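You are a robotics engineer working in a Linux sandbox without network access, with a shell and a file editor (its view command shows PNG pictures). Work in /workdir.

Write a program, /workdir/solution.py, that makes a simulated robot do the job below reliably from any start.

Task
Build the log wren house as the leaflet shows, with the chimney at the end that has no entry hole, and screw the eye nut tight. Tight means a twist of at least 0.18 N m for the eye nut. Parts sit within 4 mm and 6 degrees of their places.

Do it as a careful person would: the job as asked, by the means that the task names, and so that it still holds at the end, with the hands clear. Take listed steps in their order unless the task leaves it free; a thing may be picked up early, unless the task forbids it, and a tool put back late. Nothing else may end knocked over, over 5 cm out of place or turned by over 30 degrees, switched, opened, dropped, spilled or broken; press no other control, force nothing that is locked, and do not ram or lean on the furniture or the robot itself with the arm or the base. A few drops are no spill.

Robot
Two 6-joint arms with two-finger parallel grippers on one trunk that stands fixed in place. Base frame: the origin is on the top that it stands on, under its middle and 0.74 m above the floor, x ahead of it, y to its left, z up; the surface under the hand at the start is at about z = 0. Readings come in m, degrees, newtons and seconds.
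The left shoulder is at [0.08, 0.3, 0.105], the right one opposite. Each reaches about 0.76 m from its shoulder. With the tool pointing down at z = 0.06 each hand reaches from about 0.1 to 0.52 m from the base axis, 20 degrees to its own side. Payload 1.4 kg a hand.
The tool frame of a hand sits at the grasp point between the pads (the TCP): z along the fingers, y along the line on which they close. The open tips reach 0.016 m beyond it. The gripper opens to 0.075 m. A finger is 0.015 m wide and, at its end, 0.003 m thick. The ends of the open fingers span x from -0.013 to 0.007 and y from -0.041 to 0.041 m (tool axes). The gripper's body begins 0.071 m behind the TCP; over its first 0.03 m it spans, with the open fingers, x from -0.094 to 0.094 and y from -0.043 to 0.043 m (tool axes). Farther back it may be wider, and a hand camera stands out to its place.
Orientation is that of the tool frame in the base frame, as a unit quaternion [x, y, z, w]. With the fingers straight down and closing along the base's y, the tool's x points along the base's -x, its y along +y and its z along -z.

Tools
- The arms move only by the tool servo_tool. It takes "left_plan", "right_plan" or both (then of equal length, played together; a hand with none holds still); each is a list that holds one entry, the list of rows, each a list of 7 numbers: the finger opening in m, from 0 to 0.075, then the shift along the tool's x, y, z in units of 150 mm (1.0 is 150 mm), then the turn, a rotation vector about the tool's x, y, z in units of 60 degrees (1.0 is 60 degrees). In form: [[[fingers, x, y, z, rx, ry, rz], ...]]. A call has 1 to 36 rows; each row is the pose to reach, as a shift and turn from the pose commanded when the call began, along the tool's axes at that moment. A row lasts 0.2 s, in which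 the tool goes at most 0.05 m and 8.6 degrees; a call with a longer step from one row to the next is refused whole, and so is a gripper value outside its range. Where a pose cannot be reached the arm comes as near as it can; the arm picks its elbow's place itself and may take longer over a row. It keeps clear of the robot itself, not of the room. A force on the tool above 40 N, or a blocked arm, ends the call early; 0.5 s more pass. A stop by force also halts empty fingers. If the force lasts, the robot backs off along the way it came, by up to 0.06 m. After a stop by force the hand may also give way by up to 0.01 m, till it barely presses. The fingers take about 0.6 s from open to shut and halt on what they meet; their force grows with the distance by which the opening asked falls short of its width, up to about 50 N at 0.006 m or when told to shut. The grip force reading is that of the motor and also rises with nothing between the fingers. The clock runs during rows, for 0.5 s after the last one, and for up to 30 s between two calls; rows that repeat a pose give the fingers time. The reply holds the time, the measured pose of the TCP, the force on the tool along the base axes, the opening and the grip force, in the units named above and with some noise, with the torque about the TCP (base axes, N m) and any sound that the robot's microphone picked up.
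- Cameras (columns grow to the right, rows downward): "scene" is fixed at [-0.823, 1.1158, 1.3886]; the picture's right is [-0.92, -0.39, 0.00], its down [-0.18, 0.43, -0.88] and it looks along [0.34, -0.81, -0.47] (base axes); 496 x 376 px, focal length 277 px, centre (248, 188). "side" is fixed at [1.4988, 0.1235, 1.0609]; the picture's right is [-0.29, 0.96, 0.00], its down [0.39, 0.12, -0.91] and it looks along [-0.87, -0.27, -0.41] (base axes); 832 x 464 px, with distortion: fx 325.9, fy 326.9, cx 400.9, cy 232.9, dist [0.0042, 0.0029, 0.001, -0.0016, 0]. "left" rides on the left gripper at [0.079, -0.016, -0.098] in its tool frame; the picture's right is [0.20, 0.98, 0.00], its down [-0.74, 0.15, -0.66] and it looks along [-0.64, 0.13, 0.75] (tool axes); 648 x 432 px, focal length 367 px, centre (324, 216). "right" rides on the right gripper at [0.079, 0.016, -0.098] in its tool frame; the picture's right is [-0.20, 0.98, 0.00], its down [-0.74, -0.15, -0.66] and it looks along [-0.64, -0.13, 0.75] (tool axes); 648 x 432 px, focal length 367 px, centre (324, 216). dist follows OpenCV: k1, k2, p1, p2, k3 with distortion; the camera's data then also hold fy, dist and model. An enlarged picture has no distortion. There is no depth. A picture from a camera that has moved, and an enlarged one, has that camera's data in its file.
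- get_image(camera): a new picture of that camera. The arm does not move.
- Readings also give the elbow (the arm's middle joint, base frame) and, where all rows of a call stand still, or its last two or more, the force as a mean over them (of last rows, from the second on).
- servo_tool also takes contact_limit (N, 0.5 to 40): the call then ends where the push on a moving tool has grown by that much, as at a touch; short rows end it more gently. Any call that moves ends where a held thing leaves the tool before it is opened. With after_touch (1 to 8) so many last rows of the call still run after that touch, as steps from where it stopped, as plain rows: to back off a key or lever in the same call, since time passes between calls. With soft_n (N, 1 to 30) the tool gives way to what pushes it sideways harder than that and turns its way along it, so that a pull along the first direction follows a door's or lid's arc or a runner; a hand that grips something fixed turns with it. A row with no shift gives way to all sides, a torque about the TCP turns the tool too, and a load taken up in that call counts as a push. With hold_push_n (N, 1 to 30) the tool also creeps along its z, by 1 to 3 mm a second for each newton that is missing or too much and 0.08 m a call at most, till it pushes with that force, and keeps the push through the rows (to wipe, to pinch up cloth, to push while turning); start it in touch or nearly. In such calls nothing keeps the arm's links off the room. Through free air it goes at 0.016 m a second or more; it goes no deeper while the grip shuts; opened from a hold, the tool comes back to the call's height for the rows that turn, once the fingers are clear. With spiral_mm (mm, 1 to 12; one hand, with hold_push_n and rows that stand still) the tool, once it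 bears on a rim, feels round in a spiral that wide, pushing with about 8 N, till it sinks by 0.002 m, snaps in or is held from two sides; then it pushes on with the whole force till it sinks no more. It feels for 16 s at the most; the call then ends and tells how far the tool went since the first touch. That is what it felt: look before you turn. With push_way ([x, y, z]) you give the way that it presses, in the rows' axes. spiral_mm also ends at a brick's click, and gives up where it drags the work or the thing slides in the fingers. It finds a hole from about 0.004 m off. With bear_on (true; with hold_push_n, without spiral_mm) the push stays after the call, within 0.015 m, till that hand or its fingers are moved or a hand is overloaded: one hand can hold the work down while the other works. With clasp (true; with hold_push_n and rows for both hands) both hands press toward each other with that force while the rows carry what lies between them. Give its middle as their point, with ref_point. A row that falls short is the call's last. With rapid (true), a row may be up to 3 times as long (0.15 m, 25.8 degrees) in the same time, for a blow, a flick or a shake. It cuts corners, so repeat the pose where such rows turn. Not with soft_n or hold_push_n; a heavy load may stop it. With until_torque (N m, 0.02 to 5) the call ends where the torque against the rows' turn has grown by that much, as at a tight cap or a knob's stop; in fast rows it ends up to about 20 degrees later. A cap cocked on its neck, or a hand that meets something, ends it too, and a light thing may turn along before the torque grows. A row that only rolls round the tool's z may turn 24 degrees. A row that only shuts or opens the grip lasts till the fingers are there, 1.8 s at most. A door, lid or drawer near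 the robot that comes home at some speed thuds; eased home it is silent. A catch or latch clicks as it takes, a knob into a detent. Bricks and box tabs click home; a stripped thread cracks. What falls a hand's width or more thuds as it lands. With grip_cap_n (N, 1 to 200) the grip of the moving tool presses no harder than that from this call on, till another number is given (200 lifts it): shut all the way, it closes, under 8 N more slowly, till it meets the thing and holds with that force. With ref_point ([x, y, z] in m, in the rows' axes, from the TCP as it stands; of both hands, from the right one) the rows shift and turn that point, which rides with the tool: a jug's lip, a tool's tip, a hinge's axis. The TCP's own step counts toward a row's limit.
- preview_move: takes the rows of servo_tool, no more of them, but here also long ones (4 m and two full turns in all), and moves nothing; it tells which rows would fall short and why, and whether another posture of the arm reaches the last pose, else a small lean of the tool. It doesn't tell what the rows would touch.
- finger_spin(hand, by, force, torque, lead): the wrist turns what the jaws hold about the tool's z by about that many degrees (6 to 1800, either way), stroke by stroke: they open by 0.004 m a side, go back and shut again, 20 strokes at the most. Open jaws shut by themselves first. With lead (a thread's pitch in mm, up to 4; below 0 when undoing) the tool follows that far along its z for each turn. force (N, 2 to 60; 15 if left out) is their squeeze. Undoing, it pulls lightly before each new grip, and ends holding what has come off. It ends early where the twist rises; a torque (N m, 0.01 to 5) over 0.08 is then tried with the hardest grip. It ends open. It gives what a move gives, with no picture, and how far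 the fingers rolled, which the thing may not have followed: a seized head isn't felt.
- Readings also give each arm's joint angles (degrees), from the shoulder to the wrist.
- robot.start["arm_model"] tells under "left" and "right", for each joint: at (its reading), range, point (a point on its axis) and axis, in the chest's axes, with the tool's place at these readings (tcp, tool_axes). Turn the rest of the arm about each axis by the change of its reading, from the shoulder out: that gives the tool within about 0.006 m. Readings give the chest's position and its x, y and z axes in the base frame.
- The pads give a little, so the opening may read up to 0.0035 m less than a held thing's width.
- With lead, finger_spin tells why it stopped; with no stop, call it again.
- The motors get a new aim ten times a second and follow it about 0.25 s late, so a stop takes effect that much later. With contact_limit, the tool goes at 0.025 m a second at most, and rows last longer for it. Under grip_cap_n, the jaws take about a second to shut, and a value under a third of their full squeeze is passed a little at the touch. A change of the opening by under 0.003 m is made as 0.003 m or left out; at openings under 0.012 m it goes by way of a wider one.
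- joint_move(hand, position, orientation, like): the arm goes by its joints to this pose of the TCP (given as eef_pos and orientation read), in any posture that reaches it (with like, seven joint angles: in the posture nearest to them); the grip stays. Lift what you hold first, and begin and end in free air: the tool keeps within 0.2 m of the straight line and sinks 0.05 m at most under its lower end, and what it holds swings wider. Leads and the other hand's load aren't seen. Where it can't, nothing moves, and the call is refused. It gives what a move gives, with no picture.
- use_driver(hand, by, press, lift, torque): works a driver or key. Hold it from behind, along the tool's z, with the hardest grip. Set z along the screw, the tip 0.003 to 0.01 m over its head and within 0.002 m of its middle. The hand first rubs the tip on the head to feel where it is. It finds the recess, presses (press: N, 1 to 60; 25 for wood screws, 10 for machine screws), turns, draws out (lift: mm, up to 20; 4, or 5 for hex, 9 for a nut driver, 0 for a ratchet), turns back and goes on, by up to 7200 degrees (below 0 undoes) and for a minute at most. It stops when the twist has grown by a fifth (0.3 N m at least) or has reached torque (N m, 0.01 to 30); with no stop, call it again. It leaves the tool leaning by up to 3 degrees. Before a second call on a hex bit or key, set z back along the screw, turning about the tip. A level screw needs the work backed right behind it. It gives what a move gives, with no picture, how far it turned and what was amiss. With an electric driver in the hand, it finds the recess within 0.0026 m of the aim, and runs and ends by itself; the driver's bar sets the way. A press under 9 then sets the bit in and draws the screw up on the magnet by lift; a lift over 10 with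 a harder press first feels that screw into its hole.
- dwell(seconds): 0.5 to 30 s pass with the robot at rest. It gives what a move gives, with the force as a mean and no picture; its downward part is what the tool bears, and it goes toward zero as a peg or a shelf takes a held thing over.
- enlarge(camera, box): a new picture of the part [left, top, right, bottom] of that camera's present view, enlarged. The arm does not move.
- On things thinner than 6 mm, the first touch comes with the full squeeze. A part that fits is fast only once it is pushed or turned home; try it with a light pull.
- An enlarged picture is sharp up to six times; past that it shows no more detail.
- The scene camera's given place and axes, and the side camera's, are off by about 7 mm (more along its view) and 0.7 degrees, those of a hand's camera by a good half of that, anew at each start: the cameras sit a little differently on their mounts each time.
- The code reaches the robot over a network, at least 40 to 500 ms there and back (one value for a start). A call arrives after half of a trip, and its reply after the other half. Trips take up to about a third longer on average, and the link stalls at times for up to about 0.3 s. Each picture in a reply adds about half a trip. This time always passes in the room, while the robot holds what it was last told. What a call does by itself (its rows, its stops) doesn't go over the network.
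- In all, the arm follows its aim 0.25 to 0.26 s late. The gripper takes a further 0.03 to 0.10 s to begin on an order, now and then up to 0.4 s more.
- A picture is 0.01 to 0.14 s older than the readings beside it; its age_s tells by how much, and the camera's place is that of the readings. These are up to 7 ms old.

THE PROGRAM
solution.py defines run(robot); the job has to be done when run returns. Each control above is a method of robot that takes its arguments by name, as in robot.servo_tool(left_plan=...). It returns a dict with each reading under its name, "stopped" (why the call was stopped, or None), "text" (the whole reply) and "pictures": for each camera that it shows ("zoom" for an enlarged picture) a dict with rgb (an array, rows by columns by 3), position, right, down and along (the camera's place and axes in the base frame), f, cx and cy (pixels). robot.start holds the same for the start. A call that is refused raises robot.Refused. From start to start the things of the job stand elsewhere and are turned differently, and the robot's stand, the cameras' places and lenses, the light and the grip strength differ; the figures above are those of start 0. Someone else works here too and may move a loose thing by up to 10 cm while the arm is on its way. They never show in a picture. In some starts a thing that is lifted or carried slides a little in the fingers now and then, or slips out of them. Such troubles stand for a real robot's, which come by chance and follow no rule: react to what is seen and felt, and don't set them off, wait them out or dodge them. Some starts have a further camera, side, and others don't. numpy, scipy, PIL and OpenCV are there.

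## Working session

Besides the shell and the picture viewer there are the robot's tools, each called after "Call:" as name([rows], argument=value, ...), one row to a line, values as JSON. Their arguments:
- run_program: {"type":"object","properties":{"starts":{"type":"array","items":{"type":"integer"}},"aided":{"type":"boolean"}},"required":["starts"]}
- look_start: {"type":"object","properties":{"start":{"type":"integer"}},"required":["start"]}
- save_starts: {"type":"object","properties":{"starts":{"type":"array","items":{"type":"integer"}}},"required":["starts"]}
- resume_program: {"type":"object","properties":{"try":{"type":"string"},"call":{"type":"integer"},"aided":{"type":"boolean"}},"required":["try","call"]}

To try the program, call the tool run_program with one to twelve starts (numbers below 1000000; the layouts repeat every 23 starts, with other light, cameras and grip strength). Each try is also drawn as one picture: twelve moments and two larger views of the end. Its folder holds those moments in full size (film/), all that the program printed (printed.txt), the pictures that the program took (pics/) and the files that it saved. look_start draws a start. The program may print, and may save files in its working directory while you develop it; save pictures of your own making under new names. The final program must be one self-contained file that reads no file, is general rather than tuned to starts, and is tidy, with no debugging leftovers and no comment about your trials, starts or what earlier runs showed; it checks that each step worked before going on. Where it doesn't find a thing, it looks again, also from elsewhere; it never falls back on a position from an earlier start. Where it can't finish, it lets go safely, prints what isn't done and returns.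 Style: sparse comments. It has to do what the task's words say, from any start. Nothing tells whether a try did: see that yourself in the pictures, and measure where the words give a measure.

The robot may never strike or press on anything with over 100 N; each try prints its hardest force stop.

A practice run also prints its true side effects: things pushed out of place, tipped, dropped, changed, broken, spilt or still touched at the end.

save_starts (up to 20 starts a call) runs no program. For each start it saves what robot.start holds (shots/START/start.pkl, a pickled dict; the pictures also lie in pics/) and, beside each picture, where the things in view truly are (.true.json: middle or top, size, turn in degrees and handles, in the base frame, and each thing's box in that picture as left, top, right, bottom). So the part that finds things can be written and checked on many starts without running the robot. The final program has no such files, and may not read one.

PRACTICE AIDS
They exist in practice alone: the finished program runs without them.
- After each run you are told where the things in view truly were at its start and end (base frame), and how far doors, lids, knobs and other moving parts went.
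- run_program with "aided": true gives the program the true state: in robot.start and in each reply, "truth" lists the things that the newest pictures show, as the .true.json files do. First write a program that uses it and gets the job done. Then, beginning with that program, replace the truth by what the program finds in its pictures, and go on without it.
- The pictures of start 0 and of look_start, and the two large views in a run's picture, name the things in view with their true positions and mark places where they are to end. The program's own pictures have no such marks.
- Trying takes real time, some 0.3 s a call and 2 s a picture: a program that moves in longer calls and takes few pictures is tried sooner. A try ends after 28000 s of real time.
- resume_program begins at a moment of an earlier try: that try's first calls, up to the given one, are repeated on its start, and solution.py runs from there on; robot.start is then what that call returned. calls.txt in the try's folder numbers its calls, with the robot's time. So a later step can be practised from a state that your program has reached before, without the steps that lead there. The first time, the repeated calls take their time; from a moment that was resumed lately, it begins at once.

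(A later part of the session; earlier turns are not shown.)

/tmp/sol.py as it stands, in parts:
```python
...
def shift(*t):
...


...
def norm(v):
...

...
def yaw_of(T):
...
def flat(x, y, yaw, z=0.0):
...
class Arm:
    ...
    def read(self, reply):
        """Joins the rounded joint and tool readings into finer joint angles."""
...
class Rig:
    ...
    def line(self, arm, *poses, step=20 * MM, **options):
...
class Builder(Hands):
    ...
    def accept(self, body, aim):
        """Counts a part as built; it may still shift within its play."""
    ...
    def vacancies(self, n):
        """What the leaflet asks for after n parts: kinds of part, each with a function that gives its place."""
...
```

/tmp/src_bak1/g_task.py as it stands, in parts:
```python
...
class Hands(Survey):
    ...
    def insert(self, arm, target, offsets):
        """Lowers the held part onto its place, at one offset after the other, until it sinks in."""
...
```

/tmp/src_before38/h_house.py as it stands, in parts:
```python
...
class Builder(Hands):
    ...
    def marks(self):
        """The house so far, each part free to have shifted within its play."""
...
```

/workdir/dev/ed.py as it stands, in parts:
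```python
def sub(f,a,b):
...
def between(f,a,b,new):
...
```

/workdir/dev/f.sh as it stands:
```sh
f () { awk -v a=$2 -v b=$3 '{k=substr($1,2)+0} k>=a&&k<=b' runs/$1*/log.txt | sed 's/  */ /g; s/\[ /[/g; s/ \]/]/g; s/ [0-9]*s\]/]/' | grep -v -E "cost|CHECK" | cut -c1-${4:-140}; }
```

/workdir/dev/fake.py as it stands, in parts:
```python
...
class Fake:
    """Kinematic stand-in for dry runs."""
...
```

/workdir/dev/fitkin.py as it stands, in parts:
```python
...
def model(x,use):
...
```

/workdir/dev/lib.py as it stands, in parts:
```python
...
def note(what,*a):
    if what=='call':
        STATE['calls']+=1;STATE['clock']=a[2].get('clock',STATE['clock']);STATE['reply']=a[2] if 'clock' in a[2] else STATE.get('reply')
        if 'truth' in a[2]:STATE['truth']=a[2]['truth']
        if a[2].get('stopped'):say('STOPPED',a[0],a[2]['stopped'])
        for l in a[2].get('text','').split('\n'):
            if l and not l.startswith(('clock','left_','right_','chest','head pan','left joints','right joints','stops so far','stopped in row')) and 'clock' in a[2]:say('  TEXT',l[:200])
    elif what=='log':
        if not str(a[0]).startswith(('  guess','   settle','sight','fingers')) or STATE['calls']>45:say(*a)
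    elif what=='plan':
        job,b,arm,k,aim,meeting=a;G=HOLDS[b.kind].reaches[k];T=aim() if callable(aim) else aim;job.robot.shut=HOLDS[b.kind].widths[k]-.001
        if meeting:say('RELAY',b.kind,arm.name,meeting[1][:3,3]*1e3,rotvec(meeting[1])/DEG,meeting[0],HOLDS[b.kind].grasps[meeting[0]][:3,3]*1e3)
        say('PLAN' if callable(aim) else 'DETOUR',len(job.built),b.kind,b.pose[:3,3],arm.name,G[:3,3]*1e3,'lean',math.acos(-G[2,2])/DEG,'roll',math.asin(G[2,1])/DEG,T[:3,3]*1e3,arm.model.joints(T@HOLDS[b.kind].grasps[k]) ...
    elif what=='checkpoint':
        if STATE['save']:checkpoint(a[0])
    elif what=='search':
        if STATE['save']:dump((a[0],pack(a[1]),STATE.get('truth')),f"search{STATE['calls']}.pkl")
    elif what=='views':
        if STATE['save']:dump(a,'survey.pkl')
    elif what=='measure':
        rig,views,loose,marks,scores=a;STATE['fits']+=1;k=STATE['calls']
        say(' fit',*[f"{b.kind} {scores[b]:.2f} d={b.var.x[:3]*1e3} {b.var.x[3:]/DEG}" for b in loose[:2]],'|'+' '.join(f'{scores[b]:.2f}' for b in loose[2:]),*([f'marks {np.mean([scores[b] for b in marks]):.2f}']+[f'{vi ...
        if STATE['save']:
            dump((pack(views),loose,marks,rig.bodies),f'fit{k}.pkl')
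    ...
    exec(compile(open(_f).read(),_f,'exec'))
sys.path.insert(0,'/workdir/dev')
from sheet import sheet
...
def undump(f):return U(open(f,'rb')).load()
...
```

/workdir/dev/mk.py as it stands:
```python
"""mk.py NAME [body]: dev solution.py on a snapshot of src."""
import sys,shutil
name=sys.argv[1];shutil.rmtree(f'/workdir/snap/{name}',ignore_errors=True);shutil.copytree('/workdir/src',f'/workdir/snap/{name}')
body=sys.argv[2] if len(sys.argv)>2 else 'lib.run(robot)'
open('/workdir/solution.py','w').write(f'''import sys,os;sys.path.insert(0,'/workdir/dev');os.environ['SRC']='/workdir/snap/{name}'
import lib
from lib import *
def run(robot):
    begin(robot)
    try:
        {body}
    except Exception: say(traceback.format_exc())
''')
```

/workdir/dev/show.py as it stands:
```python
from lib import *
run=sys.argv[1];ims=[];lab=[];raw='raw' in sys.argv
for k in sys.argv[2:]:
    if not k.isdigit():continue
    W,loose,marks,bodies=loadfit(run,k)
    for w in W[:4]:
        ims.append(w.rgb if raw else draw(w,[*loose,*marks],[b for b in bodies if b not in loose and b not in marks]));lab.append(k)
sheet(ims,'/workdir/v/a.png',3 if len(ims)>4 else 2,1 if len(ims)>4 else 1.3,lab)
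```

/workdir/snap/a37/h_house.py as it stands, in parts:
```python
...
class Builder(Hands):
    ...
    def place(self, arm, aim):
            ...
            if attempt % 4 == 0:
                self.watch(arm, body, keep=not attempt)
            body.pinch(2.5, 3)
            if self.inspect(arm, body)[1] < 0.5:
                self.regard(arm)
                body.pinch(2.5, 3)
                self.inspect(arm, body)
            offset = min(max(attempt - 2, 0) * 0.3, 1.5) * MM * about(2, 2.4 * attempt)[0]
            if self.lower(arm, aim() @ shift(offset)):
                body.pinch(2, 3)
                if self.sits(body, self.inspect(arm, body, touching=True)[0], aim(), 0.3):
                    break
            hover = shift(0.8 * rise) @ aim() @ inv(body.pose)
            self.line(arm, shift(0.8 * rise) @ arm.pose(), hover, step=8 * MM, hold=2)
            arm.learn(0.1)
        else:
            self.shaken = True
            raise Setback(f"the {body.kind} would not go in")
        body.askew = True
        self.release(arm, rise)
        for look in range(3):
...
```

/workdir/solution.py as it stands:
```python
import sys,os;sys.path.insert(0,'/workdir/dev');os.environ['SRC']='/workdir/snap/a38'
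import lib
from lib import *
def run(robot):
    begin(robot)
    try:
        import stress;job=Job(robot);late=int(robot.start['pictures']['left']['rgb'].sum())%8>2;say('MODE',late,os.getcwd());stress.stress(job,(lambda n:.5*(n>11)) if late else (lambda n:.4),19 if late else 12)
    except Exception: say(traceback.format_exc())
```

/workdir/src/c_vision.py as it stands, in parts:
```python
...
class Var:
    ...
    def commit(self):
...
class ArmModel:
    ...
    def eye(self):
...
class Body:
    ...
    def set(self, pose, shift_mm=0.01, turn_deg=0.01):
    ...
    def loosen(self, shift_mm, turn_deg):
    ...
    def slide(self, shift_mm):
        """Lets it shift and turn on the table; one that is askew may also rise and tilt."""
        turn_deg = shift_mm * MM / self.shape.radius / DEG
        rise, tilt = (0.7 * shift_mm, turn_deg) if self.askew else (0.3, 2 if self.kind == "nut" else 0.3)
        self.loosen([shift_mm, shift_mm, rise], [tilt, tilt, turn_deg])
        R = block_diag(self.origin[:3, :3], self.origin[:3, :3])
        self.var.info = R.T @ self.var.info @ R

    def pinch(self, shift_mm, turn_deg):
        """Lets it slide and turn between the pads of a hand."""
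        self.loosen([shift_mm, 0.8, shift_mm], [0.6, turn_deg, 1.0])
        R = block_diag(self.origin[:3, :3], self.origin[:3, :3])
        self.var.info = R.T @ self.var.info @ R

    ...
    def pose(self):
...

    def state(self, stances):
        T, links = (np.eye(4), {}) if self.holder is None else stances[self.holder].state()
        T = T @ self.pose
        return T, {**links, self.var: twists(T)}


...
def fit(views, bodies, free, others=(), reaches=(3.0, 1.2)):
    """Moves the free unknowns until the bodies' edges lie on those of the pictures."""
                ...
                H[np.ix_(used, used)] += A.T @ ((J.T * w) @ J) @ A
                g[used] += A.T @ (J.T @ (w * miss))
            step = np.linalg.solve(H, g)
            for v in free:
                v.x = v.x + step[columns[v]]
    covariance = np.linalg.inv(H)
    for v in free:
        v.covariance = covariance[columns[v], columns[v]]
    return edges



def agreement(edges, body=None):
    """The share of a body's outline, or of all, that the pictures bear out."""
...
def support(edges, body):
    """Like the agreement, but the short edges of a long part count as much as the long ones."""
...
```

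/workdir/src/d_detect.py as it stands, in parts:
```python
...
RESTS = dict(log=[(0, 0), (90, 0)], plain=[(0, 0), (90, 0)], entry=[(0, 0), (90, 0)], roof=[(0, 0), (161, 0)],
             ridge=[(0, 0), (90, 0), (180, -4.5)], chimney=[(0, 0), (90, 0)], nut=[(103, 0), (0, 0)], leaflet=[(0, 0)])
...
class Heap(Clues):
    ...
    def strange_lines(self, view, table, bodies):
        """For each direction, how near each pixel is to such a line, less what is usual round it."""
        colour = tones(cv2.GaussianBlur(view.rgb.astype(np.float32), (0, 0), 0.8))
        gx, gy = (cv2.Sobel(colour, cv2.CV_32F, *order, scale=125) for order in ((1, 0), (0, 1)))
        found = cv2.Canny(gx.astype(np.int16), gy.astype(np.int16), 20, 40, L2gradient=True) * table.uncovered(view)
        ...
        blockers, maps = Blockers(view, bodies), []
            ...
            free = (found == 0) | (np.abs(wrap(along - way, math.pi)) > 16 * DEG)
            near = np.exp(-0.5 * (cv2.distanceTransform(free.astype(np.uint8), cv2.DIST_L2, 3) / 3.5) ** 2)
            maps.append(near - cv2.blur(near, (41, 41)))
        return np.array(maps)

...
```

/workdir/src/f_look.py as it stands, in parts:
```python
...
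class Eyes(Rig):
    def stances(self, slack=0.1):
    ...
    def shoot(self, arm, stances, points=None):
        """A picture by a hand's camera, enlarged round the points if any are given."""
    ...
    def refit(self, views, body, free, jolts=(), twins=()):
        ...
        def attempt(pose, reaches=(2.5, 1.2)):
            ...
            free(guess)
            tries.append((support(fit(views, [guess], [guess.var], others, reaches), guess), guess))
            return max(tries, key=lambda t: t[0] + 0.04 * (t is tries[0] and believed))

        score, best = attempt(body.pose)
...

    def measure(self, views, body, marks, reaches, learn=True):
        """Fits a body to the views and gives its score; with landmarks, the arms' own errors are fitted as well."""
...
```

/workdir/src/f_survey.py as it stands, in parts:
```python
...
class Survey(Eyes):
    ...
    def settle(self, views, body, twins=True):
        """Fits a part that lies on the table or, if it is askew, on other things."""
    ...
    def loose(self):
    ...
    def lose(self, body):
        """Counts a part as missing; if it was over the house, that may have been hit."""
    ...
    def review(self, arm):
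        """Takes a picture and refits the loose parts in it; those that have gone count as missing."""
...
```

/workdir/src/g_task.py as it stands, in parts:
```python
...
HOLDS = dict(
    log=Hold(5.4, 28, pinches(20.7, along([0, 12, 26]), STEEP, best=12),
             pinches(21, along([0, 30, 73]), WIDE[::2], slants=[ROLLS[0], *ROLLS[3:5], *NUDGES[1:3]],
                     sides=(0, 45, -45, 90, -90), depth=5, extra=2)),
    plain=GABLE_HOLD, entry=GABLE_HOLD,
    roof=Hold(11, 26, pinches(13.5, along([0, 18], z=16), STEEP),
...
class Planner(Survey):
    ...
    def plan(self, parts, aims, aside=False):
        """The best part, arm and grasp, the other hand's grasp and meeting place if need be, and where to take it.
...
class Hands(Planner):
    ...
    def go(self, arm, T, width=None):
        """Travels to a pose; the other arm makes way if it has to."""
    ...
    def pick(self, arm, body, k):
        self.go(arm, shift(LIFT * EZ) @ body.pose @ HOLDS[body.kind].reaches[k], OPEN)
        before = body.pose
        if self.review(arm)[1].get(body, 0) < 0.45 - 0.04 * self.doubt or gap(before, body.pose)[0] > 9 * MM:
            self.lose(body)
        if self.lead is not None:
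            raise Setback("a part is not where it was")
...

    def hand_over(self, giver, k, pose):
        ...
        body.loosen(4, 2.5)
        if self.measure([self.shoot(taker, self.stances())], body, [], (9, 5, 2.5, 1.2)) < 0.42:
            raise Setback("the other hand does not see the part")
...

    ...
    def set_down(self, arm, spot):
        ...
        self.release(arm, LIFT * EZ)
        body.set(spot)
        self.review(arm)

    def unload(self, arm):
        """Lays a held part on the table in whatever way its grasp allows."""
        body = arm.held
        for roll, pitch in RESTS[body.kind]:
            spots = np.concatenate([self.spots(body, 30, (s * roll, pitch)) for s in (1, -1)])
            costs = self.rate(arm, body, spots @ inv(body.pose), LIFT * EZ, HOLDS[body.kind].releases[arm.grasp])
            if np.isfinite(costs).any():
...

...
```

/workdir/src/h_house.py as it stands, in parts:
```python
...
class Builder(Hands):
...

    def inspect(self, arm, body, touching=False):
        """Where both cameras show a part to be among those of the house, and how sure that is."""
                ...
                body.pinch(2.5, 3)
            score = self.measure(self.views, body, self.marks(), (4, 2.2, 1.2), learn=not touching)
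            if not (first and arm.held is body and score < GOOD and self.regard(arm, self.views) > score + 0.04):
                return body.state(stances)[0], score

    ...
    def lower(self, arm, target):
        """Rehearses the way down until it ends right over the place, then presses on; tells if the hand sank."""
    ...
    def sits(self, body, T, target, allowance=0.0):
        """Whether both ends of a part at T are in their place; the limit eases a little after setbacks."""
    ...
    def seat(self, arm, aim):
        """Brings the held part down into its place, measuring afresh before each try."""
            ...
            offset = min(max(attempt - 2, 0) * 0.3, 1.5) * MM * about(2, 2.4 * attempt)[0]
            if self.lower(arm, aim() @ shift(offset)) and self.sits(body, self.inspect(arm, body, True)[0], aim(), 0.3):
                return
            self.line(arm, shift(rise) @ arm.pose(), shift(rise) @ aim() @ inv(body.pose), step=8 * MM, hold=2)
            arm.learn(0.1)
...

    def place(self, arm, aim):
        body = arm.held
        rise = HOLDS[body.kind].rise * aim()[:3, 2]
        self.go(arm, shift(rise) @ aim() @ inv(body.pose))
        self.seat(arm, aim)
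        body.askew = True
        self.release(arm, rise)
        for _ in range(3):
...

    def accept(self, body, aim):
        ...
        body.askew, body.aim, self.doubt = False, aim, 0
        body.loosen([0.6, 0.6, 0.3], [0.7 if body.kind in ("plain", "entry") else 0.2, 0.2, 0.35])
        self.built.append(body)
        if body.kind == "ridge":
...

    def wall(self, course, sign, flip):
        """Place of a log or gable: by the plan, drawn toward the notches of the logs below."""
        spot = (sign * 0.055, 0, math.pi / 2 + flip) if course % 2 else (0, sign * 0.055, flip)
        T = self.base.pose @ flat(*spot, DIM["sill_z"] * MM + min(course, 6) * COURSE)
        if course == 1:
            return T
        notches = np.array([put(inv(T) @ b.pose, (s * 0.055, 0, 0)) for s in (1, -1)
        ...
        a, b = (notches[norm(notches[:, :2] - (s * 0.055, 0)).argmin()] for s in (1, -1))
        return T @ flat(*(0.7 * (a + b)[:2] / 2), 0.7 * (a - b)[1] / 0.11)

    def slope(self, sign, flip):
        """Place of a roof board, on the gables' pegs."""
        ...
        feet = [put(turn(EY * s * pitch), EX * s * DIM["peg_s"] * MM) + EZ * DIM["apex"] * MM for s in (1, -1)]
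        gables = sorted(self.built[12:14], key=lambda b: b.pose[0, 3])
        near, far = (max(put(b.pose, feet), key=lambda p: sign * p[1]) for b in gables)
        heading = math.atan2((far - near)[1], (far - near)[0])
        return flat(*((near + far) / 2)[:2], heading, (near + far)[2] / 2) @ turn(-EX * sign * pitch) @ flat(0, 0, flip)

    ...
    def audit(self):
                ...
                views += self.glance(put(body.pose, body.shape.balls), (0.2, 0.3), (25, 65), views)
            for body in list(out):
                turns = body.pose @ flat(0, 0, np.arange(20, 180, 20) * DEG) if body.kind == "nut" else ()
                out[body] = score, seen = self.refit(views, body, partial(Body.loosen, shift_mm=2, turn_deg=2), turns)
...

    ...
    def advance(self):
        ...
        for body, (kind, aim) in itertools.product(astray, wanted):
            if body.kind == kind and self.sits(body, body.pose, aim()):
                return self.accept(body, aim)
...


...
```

```bash
cd /workdir; python dev/show.py 038_start69 360 366 381 387 >/dev/null; cp v/a.png v/b.png;  python dev/show.py 038_start77 208 214 > /dev/null; source dev/f.sh; f 038_start69 355 392 150 | grep -v settle;  f 038_start77 196 222 150 | grep -v settle
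```

```text
[357] fit log 0.77 d=[-0.75 -0.49 0.09] [0.59 -0.04 -0.1] | marks 0.67 [-0.1 -0.04 -0. 0.05 -0.05 -0.02] [-0.09 -0.06 -0.02 0.01 -0.16 -0.04]
[357] PLACED log 0 0.77 [333.41 -81.4 85.57]
[357] misfit [-0.65 -0.64 0.13 -0.65 -0.46 0.06] [0.59 -0.04 -0.09]
[357] DETOUR 11 log [0.56 0.18 0.01] left [7.63 0. 5.56] lean 30.00 roll 0.00 [121.98 -110.35 10.55] [-67.79 38.23 87.46 55.39 -28.92 -80.86]
[360] fit log 0.73 d=[1.12 -0.47 0.01] [-0.03 0.09 -0.38] |
[364] grip log 20.00 [-1.57 -2.26 2.66]
[366] regard 0.73 [23.07 -2.59 -1.72] [0.34 3.75 -1.31]
[366] fit log 0.73 d=[0. 0. 0.] [0. 0. 0.] |
[366] SETBACK the log sits badly in the hand
[368] regard 0.71 [0.29 -0.03 -0.12] [0.03 0.86 -0.21]
[368] fit log 0.71 d=[0. 0. 0.] [0. 0. 0.] |
[371] fit roof 0.00 d=[0. 2.22 0.02] [-0.06 0. 0.06] |
[372] regard 0.72 [-0.66 -0.08 0.07] [-0.09 -1.59 0.36]
[372] fit log 0.72 d=[0. 0. 0.] [0. 0. 0.] |
[376] fit roof 0.00 d=[0. -1.21 -0.] [-0.04 -0. 0.26] log 0.50 d=[-0.21 0.16 0.1] [0. 0.12 0.47] |
[376] PLAN 11 log [0.29 0.18 0.01] left [-12.23 0. 7.07] lean 10.00 roll 0.00 [334.51 29.16 85.48] [-46.08 21.84 83.89 64.39 8.31 -44.57]
[381] fit roof 0.66 d=[0.16 -0.6 -0.14] [0.28 0.06 0.28] entry 0.61 d=[0.37 1.46 0.02] [0.02 0.02 0.18] |0.46
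[385] grip log 20.00 [0.5 0.72 0.46]
[387] regard 0.79 [-21.24 -0.85 0.52] [0.02 0.16 0.01]
[387] fit log 0.79 d=[0. 0. 0.] [0. 0. 0.] |
[387] SETBACK the log sits badly in the hand
[388] regard 0.78 [-0.03 -0. 0.03] [0.01 0.01 -0.]
[388] fit log 0.78 d=[0. 0. 0.] [0. 0. 0.] |
[391] fit roof 0.85 d=[-0.11 0.45 0.01] [0.09 -0.16 -0.13] entry 0.71 d=[-0.09 0. -0.03] [0.01 -0. 0.22] |
[392] regard 0.78 [0.06 -0.01 -0.06] [0.02 -0.03 -0.03]
[392] fit log 0.78 d=[0. 0. 0.] [0. 0. 0.] |
[196] rehearse [0.35 0.48 10.62] [0.09 0.25 -0.06] [0.07 -0.37 -0.2 0.43 -0.23 0.13] [0. 0.]
[197] peck [0.41 0.84 -1.4] [0.18 -0.08 -0.16] [-0.03 -0.16 -0.48 0.81 -0.07 0.13]
[199] fit log 0.77 d=[0.15 0.12 0.25] [-0.24 -0.21 -0.15] | marks 0.77 [-0.01 -0.23 0.19 0.11 -0.1 -0.13] [0.12 -0.01 -0.1 -0.02 -0.1 -0.12]
[199] misfit [0.71 0.42 -0.07 0.71 0.79 -0.37] [-0.16 -0.15 -0.19]
[203] fit log 0.78 d=[0.73 0.57 -0.33] [-0.16 -0.08 -0.23] | marks 0.79 [0.02 0.04 0.06 0.05 -0.02 -0.05] [0.08 -0.03 -0.06 -0.02 -0.05 -0.06]
[203] PLACED log 0 0.78 [335.19 -30.21 39.23]
[203] misfit [0.66 0.46 -0.25 0.66 0.9 -0.4] [-0.16 -0.08 -0.23]
[203] PLAN 3 log [0.34 0.19 0.01] left [-11. 0. 7.] lean 0.00 roll 0.00 [336.16 80.46 39.56] [-36.34 24.64 92.18 62.18 0.77 -34.14]
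[208] fit log 0.56 d=[0.1 0.26 0.03] [0.01 -0.09 -0.04] log 0.81 d=[0.43 -0.53 -0.01] [0.02 -0.01 -0.23] |0.81 0.79
[212] grip log 20.30 [0.53 -0.63 0.12]
[214] regard 0.83 [-22.76 0.78 0.25] [0.04 0.07 0.11]
[214] fit log 0.83 d=[0. 0. 0.] [0. 0. 0.] |
[214] SETBACK the log sits badly in the hand
[215] regard 0.84 [0.04 0.02 -0.08] [0.04 -0.06 0.]
[215] fit log 0.84 d=[0. 0. 0.] [0. 0. 0.] |
[218] fit roof 0.83 d=[-0.83 -1.09 0.02] [0.08 0.01 -0.1] log 0.79 d=[0.78 -0.22 0.04] [-0.03 -0.04 0.23] |0.70 0.69
[219] regard 0.88 [0.42 -0. -0.86] [0. -0.53 -0.11]
[219] fit log 0.88 d=[0. 0. 0.] [0. 0. 0.] |
```

View /workdir/v/b.png

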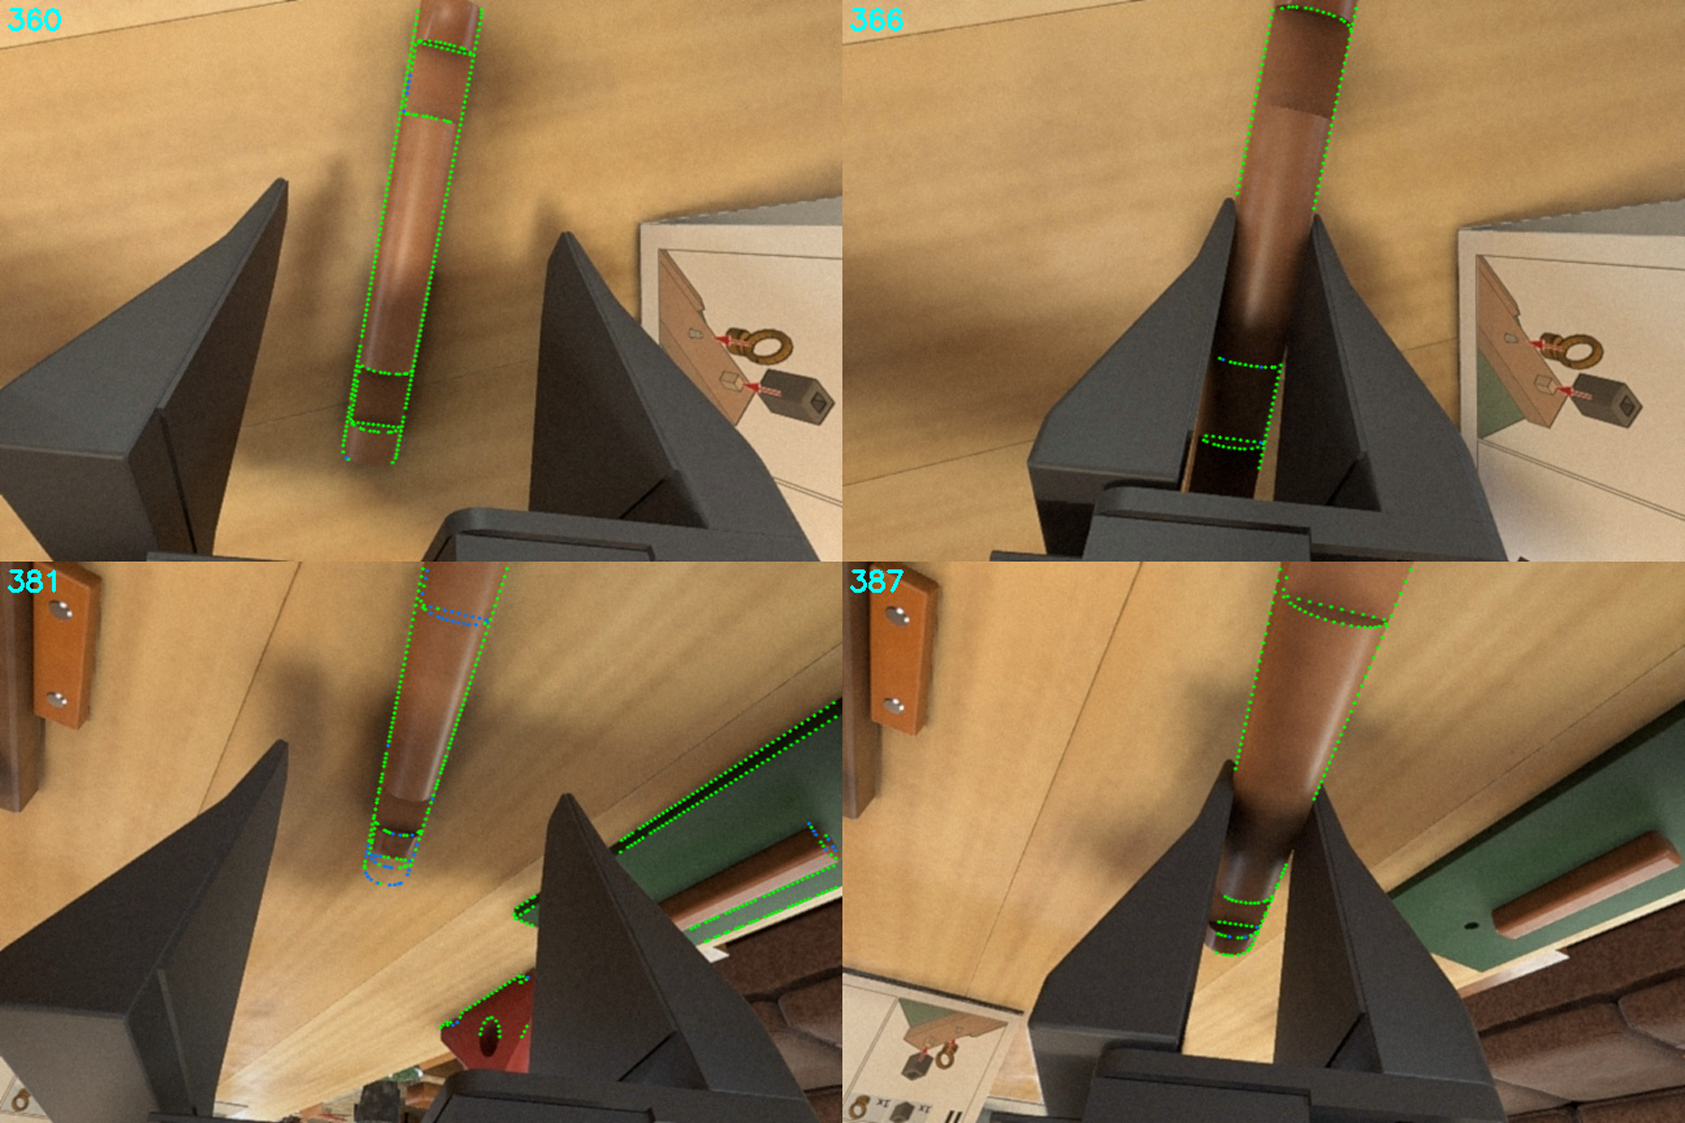

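```bash
cd /workdir; cp -r src /tmp/src_before39; cat > /tmp/e1.py <<'E'
import sys;sys.path.insert(0,'/workdir/dev')
from ed import *
sub('c_vision.py','''        rise, tilt = (0.7 * shift_mm, turn_deg) if self.askew else (0.3, 2 if self.kind == "nut" else 0.3)
''','''        wobble = dict(nut=2, plain=0.7, entry=0.7, roof=0.5).get(self.kind, 0.3)
        rise, tilt = (0.7 * shift_mm, turn_deg) if self.askew else (0.3, wobble)
''')
sub('c_vision.py','''    def pinch(self, shift_mm, turn_deg):''','''    def follow(self, seen):
        """From now on expects it where the last fit has shifted and turned it on the level, if it was seen."""
        R = block_diag(self.origin[:3, :3], self.origin[:3, :3])
        if seen:
            self.var.mean = R.T @ (R @ self.var.x * (1, 1, 0, 0, 0, 1))
        else:
            self.var.x = self.var.mean.copy()

    def pinch(self, shift_mm, turn_deg):''')
sub('c_vision.py','''    return edges



def agreement''','''    return edges


def agreement''')
sub('f_look.py','''            return max(tries, key=lambda t: t[0] + 0.04 * (t is tries[0] and believed))
''','''            return max(tries, key=lambda t: t[0] - believed * min(3.5 * norm((t[1].pose - body.pose)[:3]).sum(), 0.08))
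''')
between('f_look.py','    def measure(self, views, body, marks, reaches, learn=True):',None,'') if 0 else None
s=open('/workdir/src/f_look.py').read()
s=s[:s.index('    def measure(self, views, body, marks')]+'''    def measure(self, views, bodies, reaches, arms=(), learn=False):
        """Fits bodies to the views, with the given arms' own errors, and gives their scores."""
        free = [b.var for b in bodies] + [v.stances[v.side].slack for v in views if self.arms[v.side] in arms]
        free += [arm.model.var for arm in arms if learn]
        edges = fit(views, bodies, free, [b for b in self.bodies if b not in bodies], reaches)
        scores = {b: support(edges, b) for b in bodies}
        note("measure", self, views, bodies[:1], bodies[1:], scores)
        for arm in arms if learn else ():
            arm.slack = views[0].stances[arm.side].slack.x
            arm.model.var.commit()
        return scores
'''
open('/workdir/src/f_look.py','w').write(s)
sub('g_task.py','''        if self.measure([self.shoot(taker, self.stances())], body, [], (9, 5, 2.5, 1.2)) < 0.42:''','''        if self.measure([self.shoot(taker, self.stances())], [body], (9, 5, 2.5, 1.2))[body] < 0.42:''')
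sub('g_task.py','''        before = body.pose
        if self.review(arm)[1].get(body, 0) < 0.45 - 0.04 * self.doubt or gap(before, body.pose)[0] > 9 * MM:
            self.lose(body)
''','''        before, (view, scores) = body.pose, self.review(arm)
        score = scores.get(body, 0)
        if 0.3 < score < 0.65:
            score, seen = self.settle([view], body)
            body.set(seen.pose)
        if score < 0.47 - 0.04 * self.doubt or gap(before, body.pose)[0] > 9 * MM:
            self.lose(body)
''')
sub('g_task.py','''        body.set(spot)
        self.review(arm)
''','''        body.set(shift(0, 0, -put(spot, body.shape.corners)[:, 2].min()) @ spot)
        self.review(arm)
''')
sub('g_task.py','''        """Lays a held part on the table in whatever way its grasp allows."""
        body = arm.held
        for roll, pitch in RESTS[body.kind]:
            spots = np.concatenate([self.spots(body, 30, (s * roll, pitch)) for s in (1, -1)])
''','''        """Lays a held part on the table in whatever way its grasp allows; if need be, from a little above."""
        body = arm.held
        for height, (roll, pitch) in itertools.product((0, 5, 12, 25, 45), RESTS[body.kind]):
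            spots = shift(0, 0, height * MM) @ np.concatenate([self.spots(body, 30, (s * roll, pitch)) for s in (1, -1)])
''')
sub('d_detect.py','''            near = np.exp(-0.5 * (cv2.distanceTransform(free.astype(np.uint8), cv2.DIST_L2, 3) / 3.5) ** 2)
''','''            away = np.minimum(cv2.distanceTransform(free.astype(np.uint8), cv2.DIST_L2, 3), 30)
            near = np.exp(-0.5 * (away / 3.5) ** 2)
''')
sub('h_house.py','''    def inspect(self, arm, body, touching=False):''','''    def locate(self, views, bodies, learn=False):
        """Fits bodies together with the house, whose loose stack may have sheared; gives their scores."""
        scores = self.measure(views, bodies + self.marks(), (8, 4, 2.2, 1.2), self.arms.values(), learn)
        for part in self.built:
            part.follow(scores[part] > 0.5)
        return scores

    def inspect(self, arm, body, touching=False):''')
sub('h_house.py','''            score = self.measure(self.views, body, self.marks(), (4, 2.2, 1.2), learn=not touching)
''','''            score = self.locate(self.views, [body], learn=not touching)[body]
''')
sub('h_house.py','''            if self.lower(arm, aim() @ shift(offset)) and self.sits(body, self.inspect(arm, body, True)[0], aim(), 0.3):
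                return
''','''            if self.lower(arm, aim() @ shift(offset)):
                T = self.inspect(arm, body, touching=True)[0]
                if self.sits(body, T, aim(), 0.3):
                    return T
''')
sub('h_house.py','''    def place(self, arm, aim):
        body = arm.held
        rise = HOLDS[body.kind].rise * aim()[:3, 2]
        self.go(arm, shift(rise) @ aim() @ inv(body.pose))
        self.seat(arm, aim)
        body.askew = True
''','''    def square_up(self, arm, T, aim):
        """Draws a sheared stack back over the base by the part that has just gone in, which is at T."""
        body, lead = arm.held, -MM * EZ
        for attempt in range(3):
            miss = (aim(ideal=True) - T)[:3, 3] * (1, 1, 0)
            note("log", "  shear", miss * 1e3)
            if norm(miss) < 1.7 * MM:
                break
            lead = lead + miss * (attempt > 0)
            self.line(arm, shift(lead) @ aim(ideal=True) @ inv(body.pose), step=2 * MM, hold=1)
            T = self.inspect(arm, body, touching=True)[0]

    def place(self, arm, aim):
        body = arm.held
        rise = HOLDS[body.kind].rise * aim()[:3, 2]
        self.go(arm, shift(rise) @ aim() @ inv(body.pose))
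        T = self.seat(arm, aim)
        if len(self.built) < 16:
            self.square_up(arm, T, aim)
        body.askew, body.aim = True, aim
''')
sub('h_house.py','''        body.loosen([0.6, 0.6, 0.3], [0.7 if body.kind in ("plain", "entry") else 0.2, 0.2, 0.35])
''','''        body.slide(2 if len(self.built) < 16 else 0.7)
''')
sub('h_house.py','''    def wall(self, course, sign, flip):
        """Place of a log or gable: by the plan, drawn toward the notches of the logs below."""''','''    def wall(self, course, sign, flip, ideal=False):
        """Place of a log or gable: in the notches of the logs below, or ideally by the plan."""''')
sub('h_house.py','''        if course == 1:
            return T''','''        if course == 1 or ideal:
            return T''')
sub('h_house.py','''T @ flat(*(0.7 * (a + b)[:2] / 2), 0.7 * (a - b)[1] / 0.11)''','''T @ flat(*((a + b)[:2] / 2), (a - b)[1] / 0.11)''')
sub('h_house.py','''    def slope(self, sign, flip):''','''    def slope(self, sign, flip, ideal=False):''')
sub('h_house.py','''        gables = sorted(self.built[12:14], key=lambda b: b.pose[0, 3])
        near, far = (max(put(b.pose, feet), key=lambda p: sign * p[1]) for b in gables)
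''','''        gables = [self.wall(7, s, 0, True) for s in (1, -1)] if ideal else [b.pose for b in self.built[12:14]]
        near, far = sorted((max(put(T, feet), key=lambda p: sign * p[1]) for T in gables), key=lambda p: p[0])
''')
sub('h_house.py','''            for body in list(out):
                turns =''','''            self.locate(views, [])
            for body in list(out):
                turns =''')
sub('h_house.py','''            if body.kind == kind and self.sits(body, body.pose, aim()):''','''            if body.kind == kind and (body.aim or kind == "nut") and self.sits(body, body.pose, aim()):''')
E
python /tmp/e1.py; cat dev/ed.py; grep -n "\.aim\b" src/*.py | grep -v "arm.aim\|self.aim"; sed -n 1,60p dev/t49.py
```

```text
def sub(f,a,b):
    f='/workdir/src/'+f if '/' not in f else f
    s=open(f).read();assert s.count(a)==1,(f,s.count(a),a);open(f,'w').write(s.replace(a,b))
def between(f,a,b,new):
    f='/workdir/src/'+f if '/' not in f else f
    s=open(f).read();i=s.index(a);j=s.index(b,i) if b else len(s);open(f,'w').write(s[:i]+new+s[j:])
src/h_house.py:117:        body.askew, body.aim = True, aim
src/h_house.py:132:        body.askew, body.aim, self.doubt = False, aim, 0
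src/h_house.py:198:                if not self.seeing(views, body) or score > 0.4 and self.sits(body, seen.pose, body.aim(), 1.5):
src/h_house.py:253:            if body.kind == kind and (body.aim or kind == "nut") and self.sits(body, body.pose, aim()):
from lib import *
from fake import Fake
import lib
for n in map(int,sys.argv[1:]):
  for seed in range(int(os.environ.get('N',1))):
    job=undump(f'/tmp/scene{n}.pkl');job.robot=Fake();costs=[];job.clearings=[2,4,6,9,12];job.random=np.random.default_rng(seed);t0=time.time()
    rng=np.random.default_rng(seed)
    if seed:
        for b in job.loose():b.set(shift(*rng.normal(size=2)*.002,0)@b.pose@flat(0,0,rng.normal()*.02*(b.kind!='nut')))
    lib.note=lambda what,*a:costs.append(a[1]) if a[0]=='cost' else None
    line=[]
    def move(body,arm,k,meeting,goal):
        line.append((body.kind[:2] if not callable(goal) or meeting else '')+f'{costs[-1]:.0f}'+('R' if meeting else '')+('' if callable(goal) else 'd'))
        if callable(goal):body.set(goal());job.accept(body,goal)
        else:body.set(goal)
    job.move=move
    try:
        while len(job.built)<19 and len(line)<30:job.advance()
    except Setback as e:line.append('X '+str(e))
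    print(n,seed,' '.join(line),f'({time.time()-t0:.0f}s)',flush=True)
```

```bash
cd /workdir; cat > /tmp/e2.py <<'E'
import sys;sys.path.insert(0,'/workdir/dev')
from ed import *
sub('f_look.py','''            return max(tries, key=lambda t: t[0] - believed * min(3.5 * norm((t[1].pose - body.pose)[:3]).sum(), 0.08))
''','''            return max(tries, key=lambda t: t[0] - believed * min(3.5 * body.distance_to(t[1].pose), 0.08))
''')
sub('c_vision.py','''    def state(self, stances):
        T, links = (np.eye(4), {}) if''','''    def distance_to(self, pose):
        """How far its corners would go, at the most."""
        return norm(put(pose, self.shape.corners) - put(self.pose, self.shape.corners)).max()

    def state(self, stances):
        T, links = (np.eye(4), {}) if''')
sub('/workdir/dev/lib.py',"for v in views[:2]] if marks else []))","for v in views[:2]] if marks and views else []))")
E
python /tmp/e2.py; ls /tmp/scene*.pkl; cat > dev/t60.py <<'E'
from lib import *
from fake import Fake
import lib
kind=sys.argv[1];rest=RESTS[kind][int(sys.argv[2])];upto=dict(roof=14,ridge=16,chimney=17,nut=18,plain=12,entry=12,log=7)[kind]
for n in map(int,sys.argv[3:]):
    job=undump(f'/tmp/scene{n}.pkl');job.robot=Fake();costs=[];job.clearings=[];t0=time.time()
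    lib.note=lambda what,*a:costs.append(a[1]) if a[0]=='cost' else None
    while len(job.built)<upto:
        k,aim=job.vacancies(len(job.built))[0];b=next(b for b in job.loose() if b.kind==k);b.set(aim());job.accept(b,aim)
    body=next(b for b in job.loose() if b.kind==kind);rng=np.random.default_rng(n)
    for b in job.loose():
        if b.kind==kind and b is not body:job.bodies.remove(b)
    for spot in job.spots(body,300,(rest[0]*rng.choice([1,-1]),rest[1]))[::37][:5]:
        body.set(spot);line=[];job.doubt=0
        aims=[aim for k,aim in job.vacancies(upto) if k==kind]
        for _ in range(5):
            try:
                b,arm,k,meeting,goal=job.plan([body],aims)
            except NoWay:
                line.append('X');job.doubt+=1;continue
            line.append(f'{costs[-1]:.0f}'+('R' if meeting else '')+('' if callable(goal) else 'd'))
            if callable(goal):break
            body.set(goal)
        print(n,spot[:2,3],'%.0f'%(yaw_of(spot)/DEG),' '.join(line),f'({time.time()-t0:.0f}s)',flush=True)
E
cd dev; (python t60.py roof 1 0 2 4 >/tmp/o1 & python t60.py roof 1 7 10 13 > /tmp/o2; wait); cat /tmp/o1 /tmp/o2
```

```text
/tmp/scene0.pkl
/tmp/scene1.pkl
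/tmp/scene10.pkl
/tmp/scene11.pkl
/tmp/scene12.pkl
/tmp/scene13.pkl
/tmp/scene14.pkl
/tmp/scene15.pkl
/tmp/scene16.pkl
/tmp/scene17.pkl
/tmp/scene18.pkl
/tmp/scene19.pkl
/tmp/scene2.pkl
/tmp/scene3.pkl
/tmp/scene4.pkl
/tmp/scene5.pkl
/tmp/scene6.pkl
/tmp/scene7.pkl
/tmp/scene8.pkl
/tmp/scene9.pkl
0 [0.49 0.22] -179 X X X X X (3s)
0 [ 0.46 -0.25] 6 X X X X X (4s)
0 [0.26 0.23] -11 16R (6s)
0 [0.31 0.22] -53 16R (8s)
0 [0.36 0.18] -4 15R (10s)
2 [0.49 0.22] -179 X X X X X (3s)
2 [0.5  0.15] 148 16R (5s)
2 [ 0.51 -0.16] 58 16R (7s)
2 [ 0.45 -0.24] -165 16R (9s)
2 [0.37 0.26] -11 16R (12s)
4 [0.49 0.22] -179 X X X X X (3s)
4 [0.33 0.24] -115 X X X X X (4s)
4 [0.46 0.28] -6 15R (6s)
4 [0.26 0.19] -159 X X X X X (6s)
4 [0.47 0.24] 50 15R (9s)
7 [0.49 0.22] -179 X X X X X (3s)
7 [ 0.35 -0.26] 51 15R (6s)
7 [ 0.28 -0.32] -13 15R (8s)
7 [0.26 0.19] -159 X X X X X (9s)
7 [0.31 0.23] -130 X X X X X (9s)
10 [0.49 0.22] -179 X X X X X (3s)
10 [0.27 0.23] 2 15R (5s)
10 [0.51 0.18] -139 X X X X X (6s)
10 [0.34 0.21] 60 15R (8s)
10 [ 0.25 -0.3 ] -99 X X X X X (8s)
13 [0.32 0.27] 156 15R (5s)
13 [0.51 0.28] -76 X X X X X (6s)
13 [ 0.26 -0.21] -164 16R (8s)
13 [ 0.33 -0.24] 166 15R (10s)
13 [0.29 0.28] -95 X X X X X (10s)
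```

```bash
cd /workdir; for r in runs/0[123]*; do case $r in runs/038*|runs/036*) continue;; esac; [ -f $r/log.txt ] || continue; n=$(grep -c " grip " $r/log.txt); s=$(grep -c "SETBACK.*slip" $r/log.txt); [ $n -gt 8 ] && echo -n "${r#runs/}:$n/$s  "; done; echo; grep -h -B3 "SETBACK.*slip" runs/03[0-57]*/log.txt | grep "TEXT" | cut -c1-150 | head
```

```text
018_start13:12/0  018_start2:11/0  026_start4:11/0  027_start10:14/0  027_start2:18/0  033_start24:12/0  033_start26:18/1  033_start28:18/0  033_start29:20/0  033_start31:20/0  033_start32:23/1  037_start48:36/4  037_start49:21/1  037_start51:23/2  037_start54:29/0  037_start63:22/0  037_start65:21/1  
[674 1224s]   TEXT heard: thud
[507 974s]   TEXT stopped (right hand): the held thing left the tool; the commanded pose is now the measured one
```

```bash
cd /workdir; for r in runs/033* runs/037*; do grep -n "SETBACK.*slip" $r/log.txt | while IFS=: read n rest; do echo "== $r"; sed -n "$((n-3)),$((n+1))p" $r/log.txt | cut -c1-130 | sed 's/  */ /g'; tail -n +$n $r/log.txt | grep -m1 "FOUND" | sed 's/  */ /g'; done; done
```

```text
== runs/033_start26
[441 829s] fit roof 0.88 d=[ 0.36 -0.58 -0.01] [-0.05 -0.04 -0.28] |
[445 836s] grip roof 12.90 [-0.16 -1.01 0.61]
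[446 838s] STOPPED servo_tool stopped in row 6 (left hand): the held thing left the tool; the commanded pose is now the measured o
[446 838s] SETBACK a part slipped out
[446 838s] LOST roof [271.68 431.49 42.98]
[455 852s] FOUND roof 0.76 [276.56 434.46 -0.13] [ -0.08 0.31 175.94]
== runs/033_start32
[544 1056s] grip ridge 41.40 [-1.27 -0.74 0.33]
[546 1058s] fit ridge 0.76 d=[0. 0. 0.] [0. 0. 0.] |
[550 1067s] STOPPED servo_tool stopped in row 5 (right hand): the held thing left the tool; the commanded pose is now the measured
[550 1067s] SETBACK a part slipped out
[550 1067s] LOST ridge [ 320.37 -144.57 141.49]
[560 1087s] FOUND ridge 0.82 [ 289.96 -199.53 0.28] [ -0.16 0.05 -13.19]
== runs/037_start48
[199 378s] grip log 20.00 [ 0.75 -0.45 0.68]
[201 380s] fit log 0.85 d=[0. 0. 0.] [0. 0. 0.] |
[203 386s] STOPPED servo_tool stopped in row 9 (right hand): the held thing left the tool; the commanded pose is now the measured 
[203 386s] SETBACK a part slipped out
[203 386s] LOST log [215.5 153.17 182.24]
[212 399s] FOUND log 0.75 [ 99.61 169.19 10.66] [-0.06 0.04 81.88]
== runs/037_start48
[575 1037s] fit ridge 0.77 d=[ 6.4 -0.21 0.11] [ 0.01 0.01 -0.61] chimney 0.73 d=[-0.83 0.66 0.04] [ 0.01 0. -2.05] |0.58
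[579 1044s] grip ridge 41.40 [-0.34 0.48 0.49]
[580 1046s] STOPPED servo_tool stopped in row 6 (right hand): the held thing left the tool; the commanded pose is now the measured
[580 1046s] SETBACK a part slipped out
[580 1046s] LOST ridge [ 334.62 -251.65 44.44]
[590 1062s] FOUND ridge 0.87 [ 345.94 -251.9 0.09] [-0.34 -0.11 83.31]
== runs/037_start48
[672 1217s] fit nut 0.72 d=[0. 0. 0.] [0. 0. 0.] |
[674 1224s] STOPPED servo_tool stopped in row 14 (right hand): the held thing left the tool; the commanded pose is now the measure
[674 1224s] TEXT heard: thud
[674 1224s] SETBACK a part slipped out
[674 1224s] LOST nut [ 414.5 -190.14 246.35]
[688 1256s] FOUND nut 0.64 [ 573.51 -224.62 12.18] [83.85 75.43 58.51]
== runs/037_start48
[718 1322s] fit nut 0.73 d=[-0.99 0.09 0.48] [-0.16 0.44 -0.34] |
[722 1329s] grip nut 20.00 [0.14 0.09 0.25]
[723 1331s] STOPPED servo_tool stopped in row 6 (left hand): the held thing left the tool; the commanded pose is now the measured 
[723 1331s] SETBACK a part slipped out
[723 1331s] LOST nut [205.19 168.45 56.5 ]
[733 1350s] FOUND nut 0.72 [206.87 168.21 12.43] [65.02 98.48 76.94]
== runs/037_start49
[507 1004s] grip chimney 24.10 [-0.66 -0.54 -0.65]
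[509 1006s] fit chimney 0.77 d=[0. 0. 0.] [0. 0. 0.] |
[513 1017s] STOPPED servo_tool stopped in row 5 (left hand): the held thing left the tool; the commanded pose is now the measured 
[513 1017s] SETBACK a part slipped out
[513 1017s] LOST chimney [187.36 232.42 81.49]
[519 1030s] FOUND chimney 0.73 [194.03 198.46 12.16] [73.11 62.92 62.94]
== runs/037_start51
[504 966s] fit roof 0.83 d=[0. 0. 0.] [0. 0. 0.] |
[507 974s] STOPPED joint_move stopped (right hand): the held thing left the tool; the commanded pose is now the measured one
[507 974s] TEXT stopped (right hand): the held thing left the tool; the commanded pose is now the measured one
[508 978s] SETBACK a part slipped out
[508 978s] LOST roof [ 336.36 -139.82 140.02]
[530 1031s] FOUND roof 0.74 [ 321.23 -448.45 -0.09] [ -0.07 0.21 -178.63]
== runs/037_start51
[754 1449s] grip nut 19.20 [-0.07 0.15 -0.17]
[756 1451s] fit nut 0.72 d=[0. 0. 0.] [0. 0. 0.] |
[758 1462s] STOPPED servo_tool stopped in row 33 (right hand): the held thing left the tool; the commanded pose is now the measure
[758 1462s] SETBACK a part slipped out
[758 1462s] LOST nut [ 270.99 -310.6 58. ]
[767 1478s] FOUND nut 0.71 [ 220.56 -332.93 12.47] [79.67 77.53 61.05]
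== runs/037_start65
[534 1075s] fit nut 0.76 d=[-0.99 -0.04 0. ] [-0.83 -1.24 -0.29] |
[538 1083s] grip nut 20.00 [ 0.45 -0.24 0.46]
[539 1085s] STOPPED servo_tool stopped in row 6 (left hand): the held thing left the tool; the commanded pose is now the measured 
[539 1085s] SETBACK a part slipped out
[539 1085s] LOST nut [ 94.41 -24.93 55.26]
[548 1110s] FOUND nut 0.77 [ 91.42 -22.21 12.49] [103.36 7.66 5.04]
```

```bash
cd /workdir; sed -n 1,40p dev/t50.py; cd dev; timeout 500 python t50.py 3 2>&1 | tail -8
```

```text
from mech import *
for n in map(int,sys.argv[1:]):
    job=undump(f'/tmp/scene{n}.pkl');job.clearings=[2,4,6,9,12];job.random=np.random.default_rng(int(os.environ.get('SEED',1)));F=Fake();fakeify(job,F);t0=time.process_time()
    STATE.update(log=open(f'/tmp/dry{n}.txt','w'),calls=0)
    try:job.work();job.finish()
    except Exception as e:print(n,'EXC',traceback.format_exc()[-600:])
    print(n,len(job.built),job.tight,'setbacks',job.setbacks,'calls',STATE['calls'],'clock',round(F.t),'cpu',round(time.process_time()-t0),[l.strip()[:70] for l in open(f'/tmp/dry{n}.txt') if 'SETBACK' in l][:5],flush=True)
    seen = self.inspect(arm, body)[1] > 0.53 - 0.015 * (attempt + self.doubt)
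           ~~~~~~~~~~~~^^^^^^^^^^^
  File "/workdir/src/h_house.py", line 27, in inspect
    score = self.locate(self.views, [body], learn=not touching)[body]
            ~~~~~~~~~~~~~~~~~~~~~~~~~~~~~~~~~~~~~~~~~~~~~~~~~~~^^^^^^
TypeError: 'int' object is not subscriptable

3 0 False setbacks 0 calls 13 clock 23 cpu 2 []
```

```bash
cd /workdir; cat dev/mech.py
```

```text
from lib import *
from fake import Fake
def fakeify(job,F):
    job.robot=F
    for a in job.arms.values():F.T[a.side]=forward(a.side,a.aim)[0];F.w[a.side]=a.width
    job.measure=lambda v,l,*a,**k:1;job.review=lambda v:(None,{b:1 for b in job.bodies});job.sits=lambda b,T,t,*a:gap(T,t)[0]<.012 and gap(T,t)[1]<.2
    job.regard=lambda *a:0;job.views=[];job.doubt=0
    clasp=job.clasp
    def c(arm,body,k,*a):F.shut=HOLDS[body.kind].widths[k]-.001;return clasp(arm,body,k,*a)
    job.clasp=c
    def sight(arm,nut,sure=True):F.shut=.0053;F.sq=job.play_left(nut)<.0006
    job.sight_nut=sight;F.sq=0;F.squeeze=lambda:9*F.sq;F.twist=lambda:.5*(F.sq and min(F.w.values())<.006 and np.random.random()<.3)
    return job
def dry(s):
    job=Job(Fake());j,V=undump(f'/tmp/boot{s}.pkl')
    for k in job.arms:job.arms[k].model=j.arms[k].model
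    job.bodies,job.base,job.cleats,job.table=j.bodies,j.base,j.cleats,j.table
    for b in job.bodies:b.askew=False
    job.fixtures+=[Body("easel", b.pose) for b in job.bodies if b.kind == "leaflet"];job.tell_gables(V);job.ready=True
    return fakeify(job,job.robot)
if __name__=='__main__':
    for s in sys.argv[1:]:
        job=dry(s);job.work();job.finish();say('cpu',time.process_time())
```

```bash
cd /workdir; sed -i 's/job.measure=lambda v,l,\*a,\*\*k:1;/job.measure=lambda v,l,*a,**k:{b:1 for b in l};/' dev/mech.py; cd dev; timeout 500 python t50.py 3 2>&1 | tail -8; grep -c shear /tmp/dry3.txt; cd ..; python dev/mk.py a39
```

```text
3 19 True setbacks 0 calls 606 clock 1167 cpu 63 []
20
```

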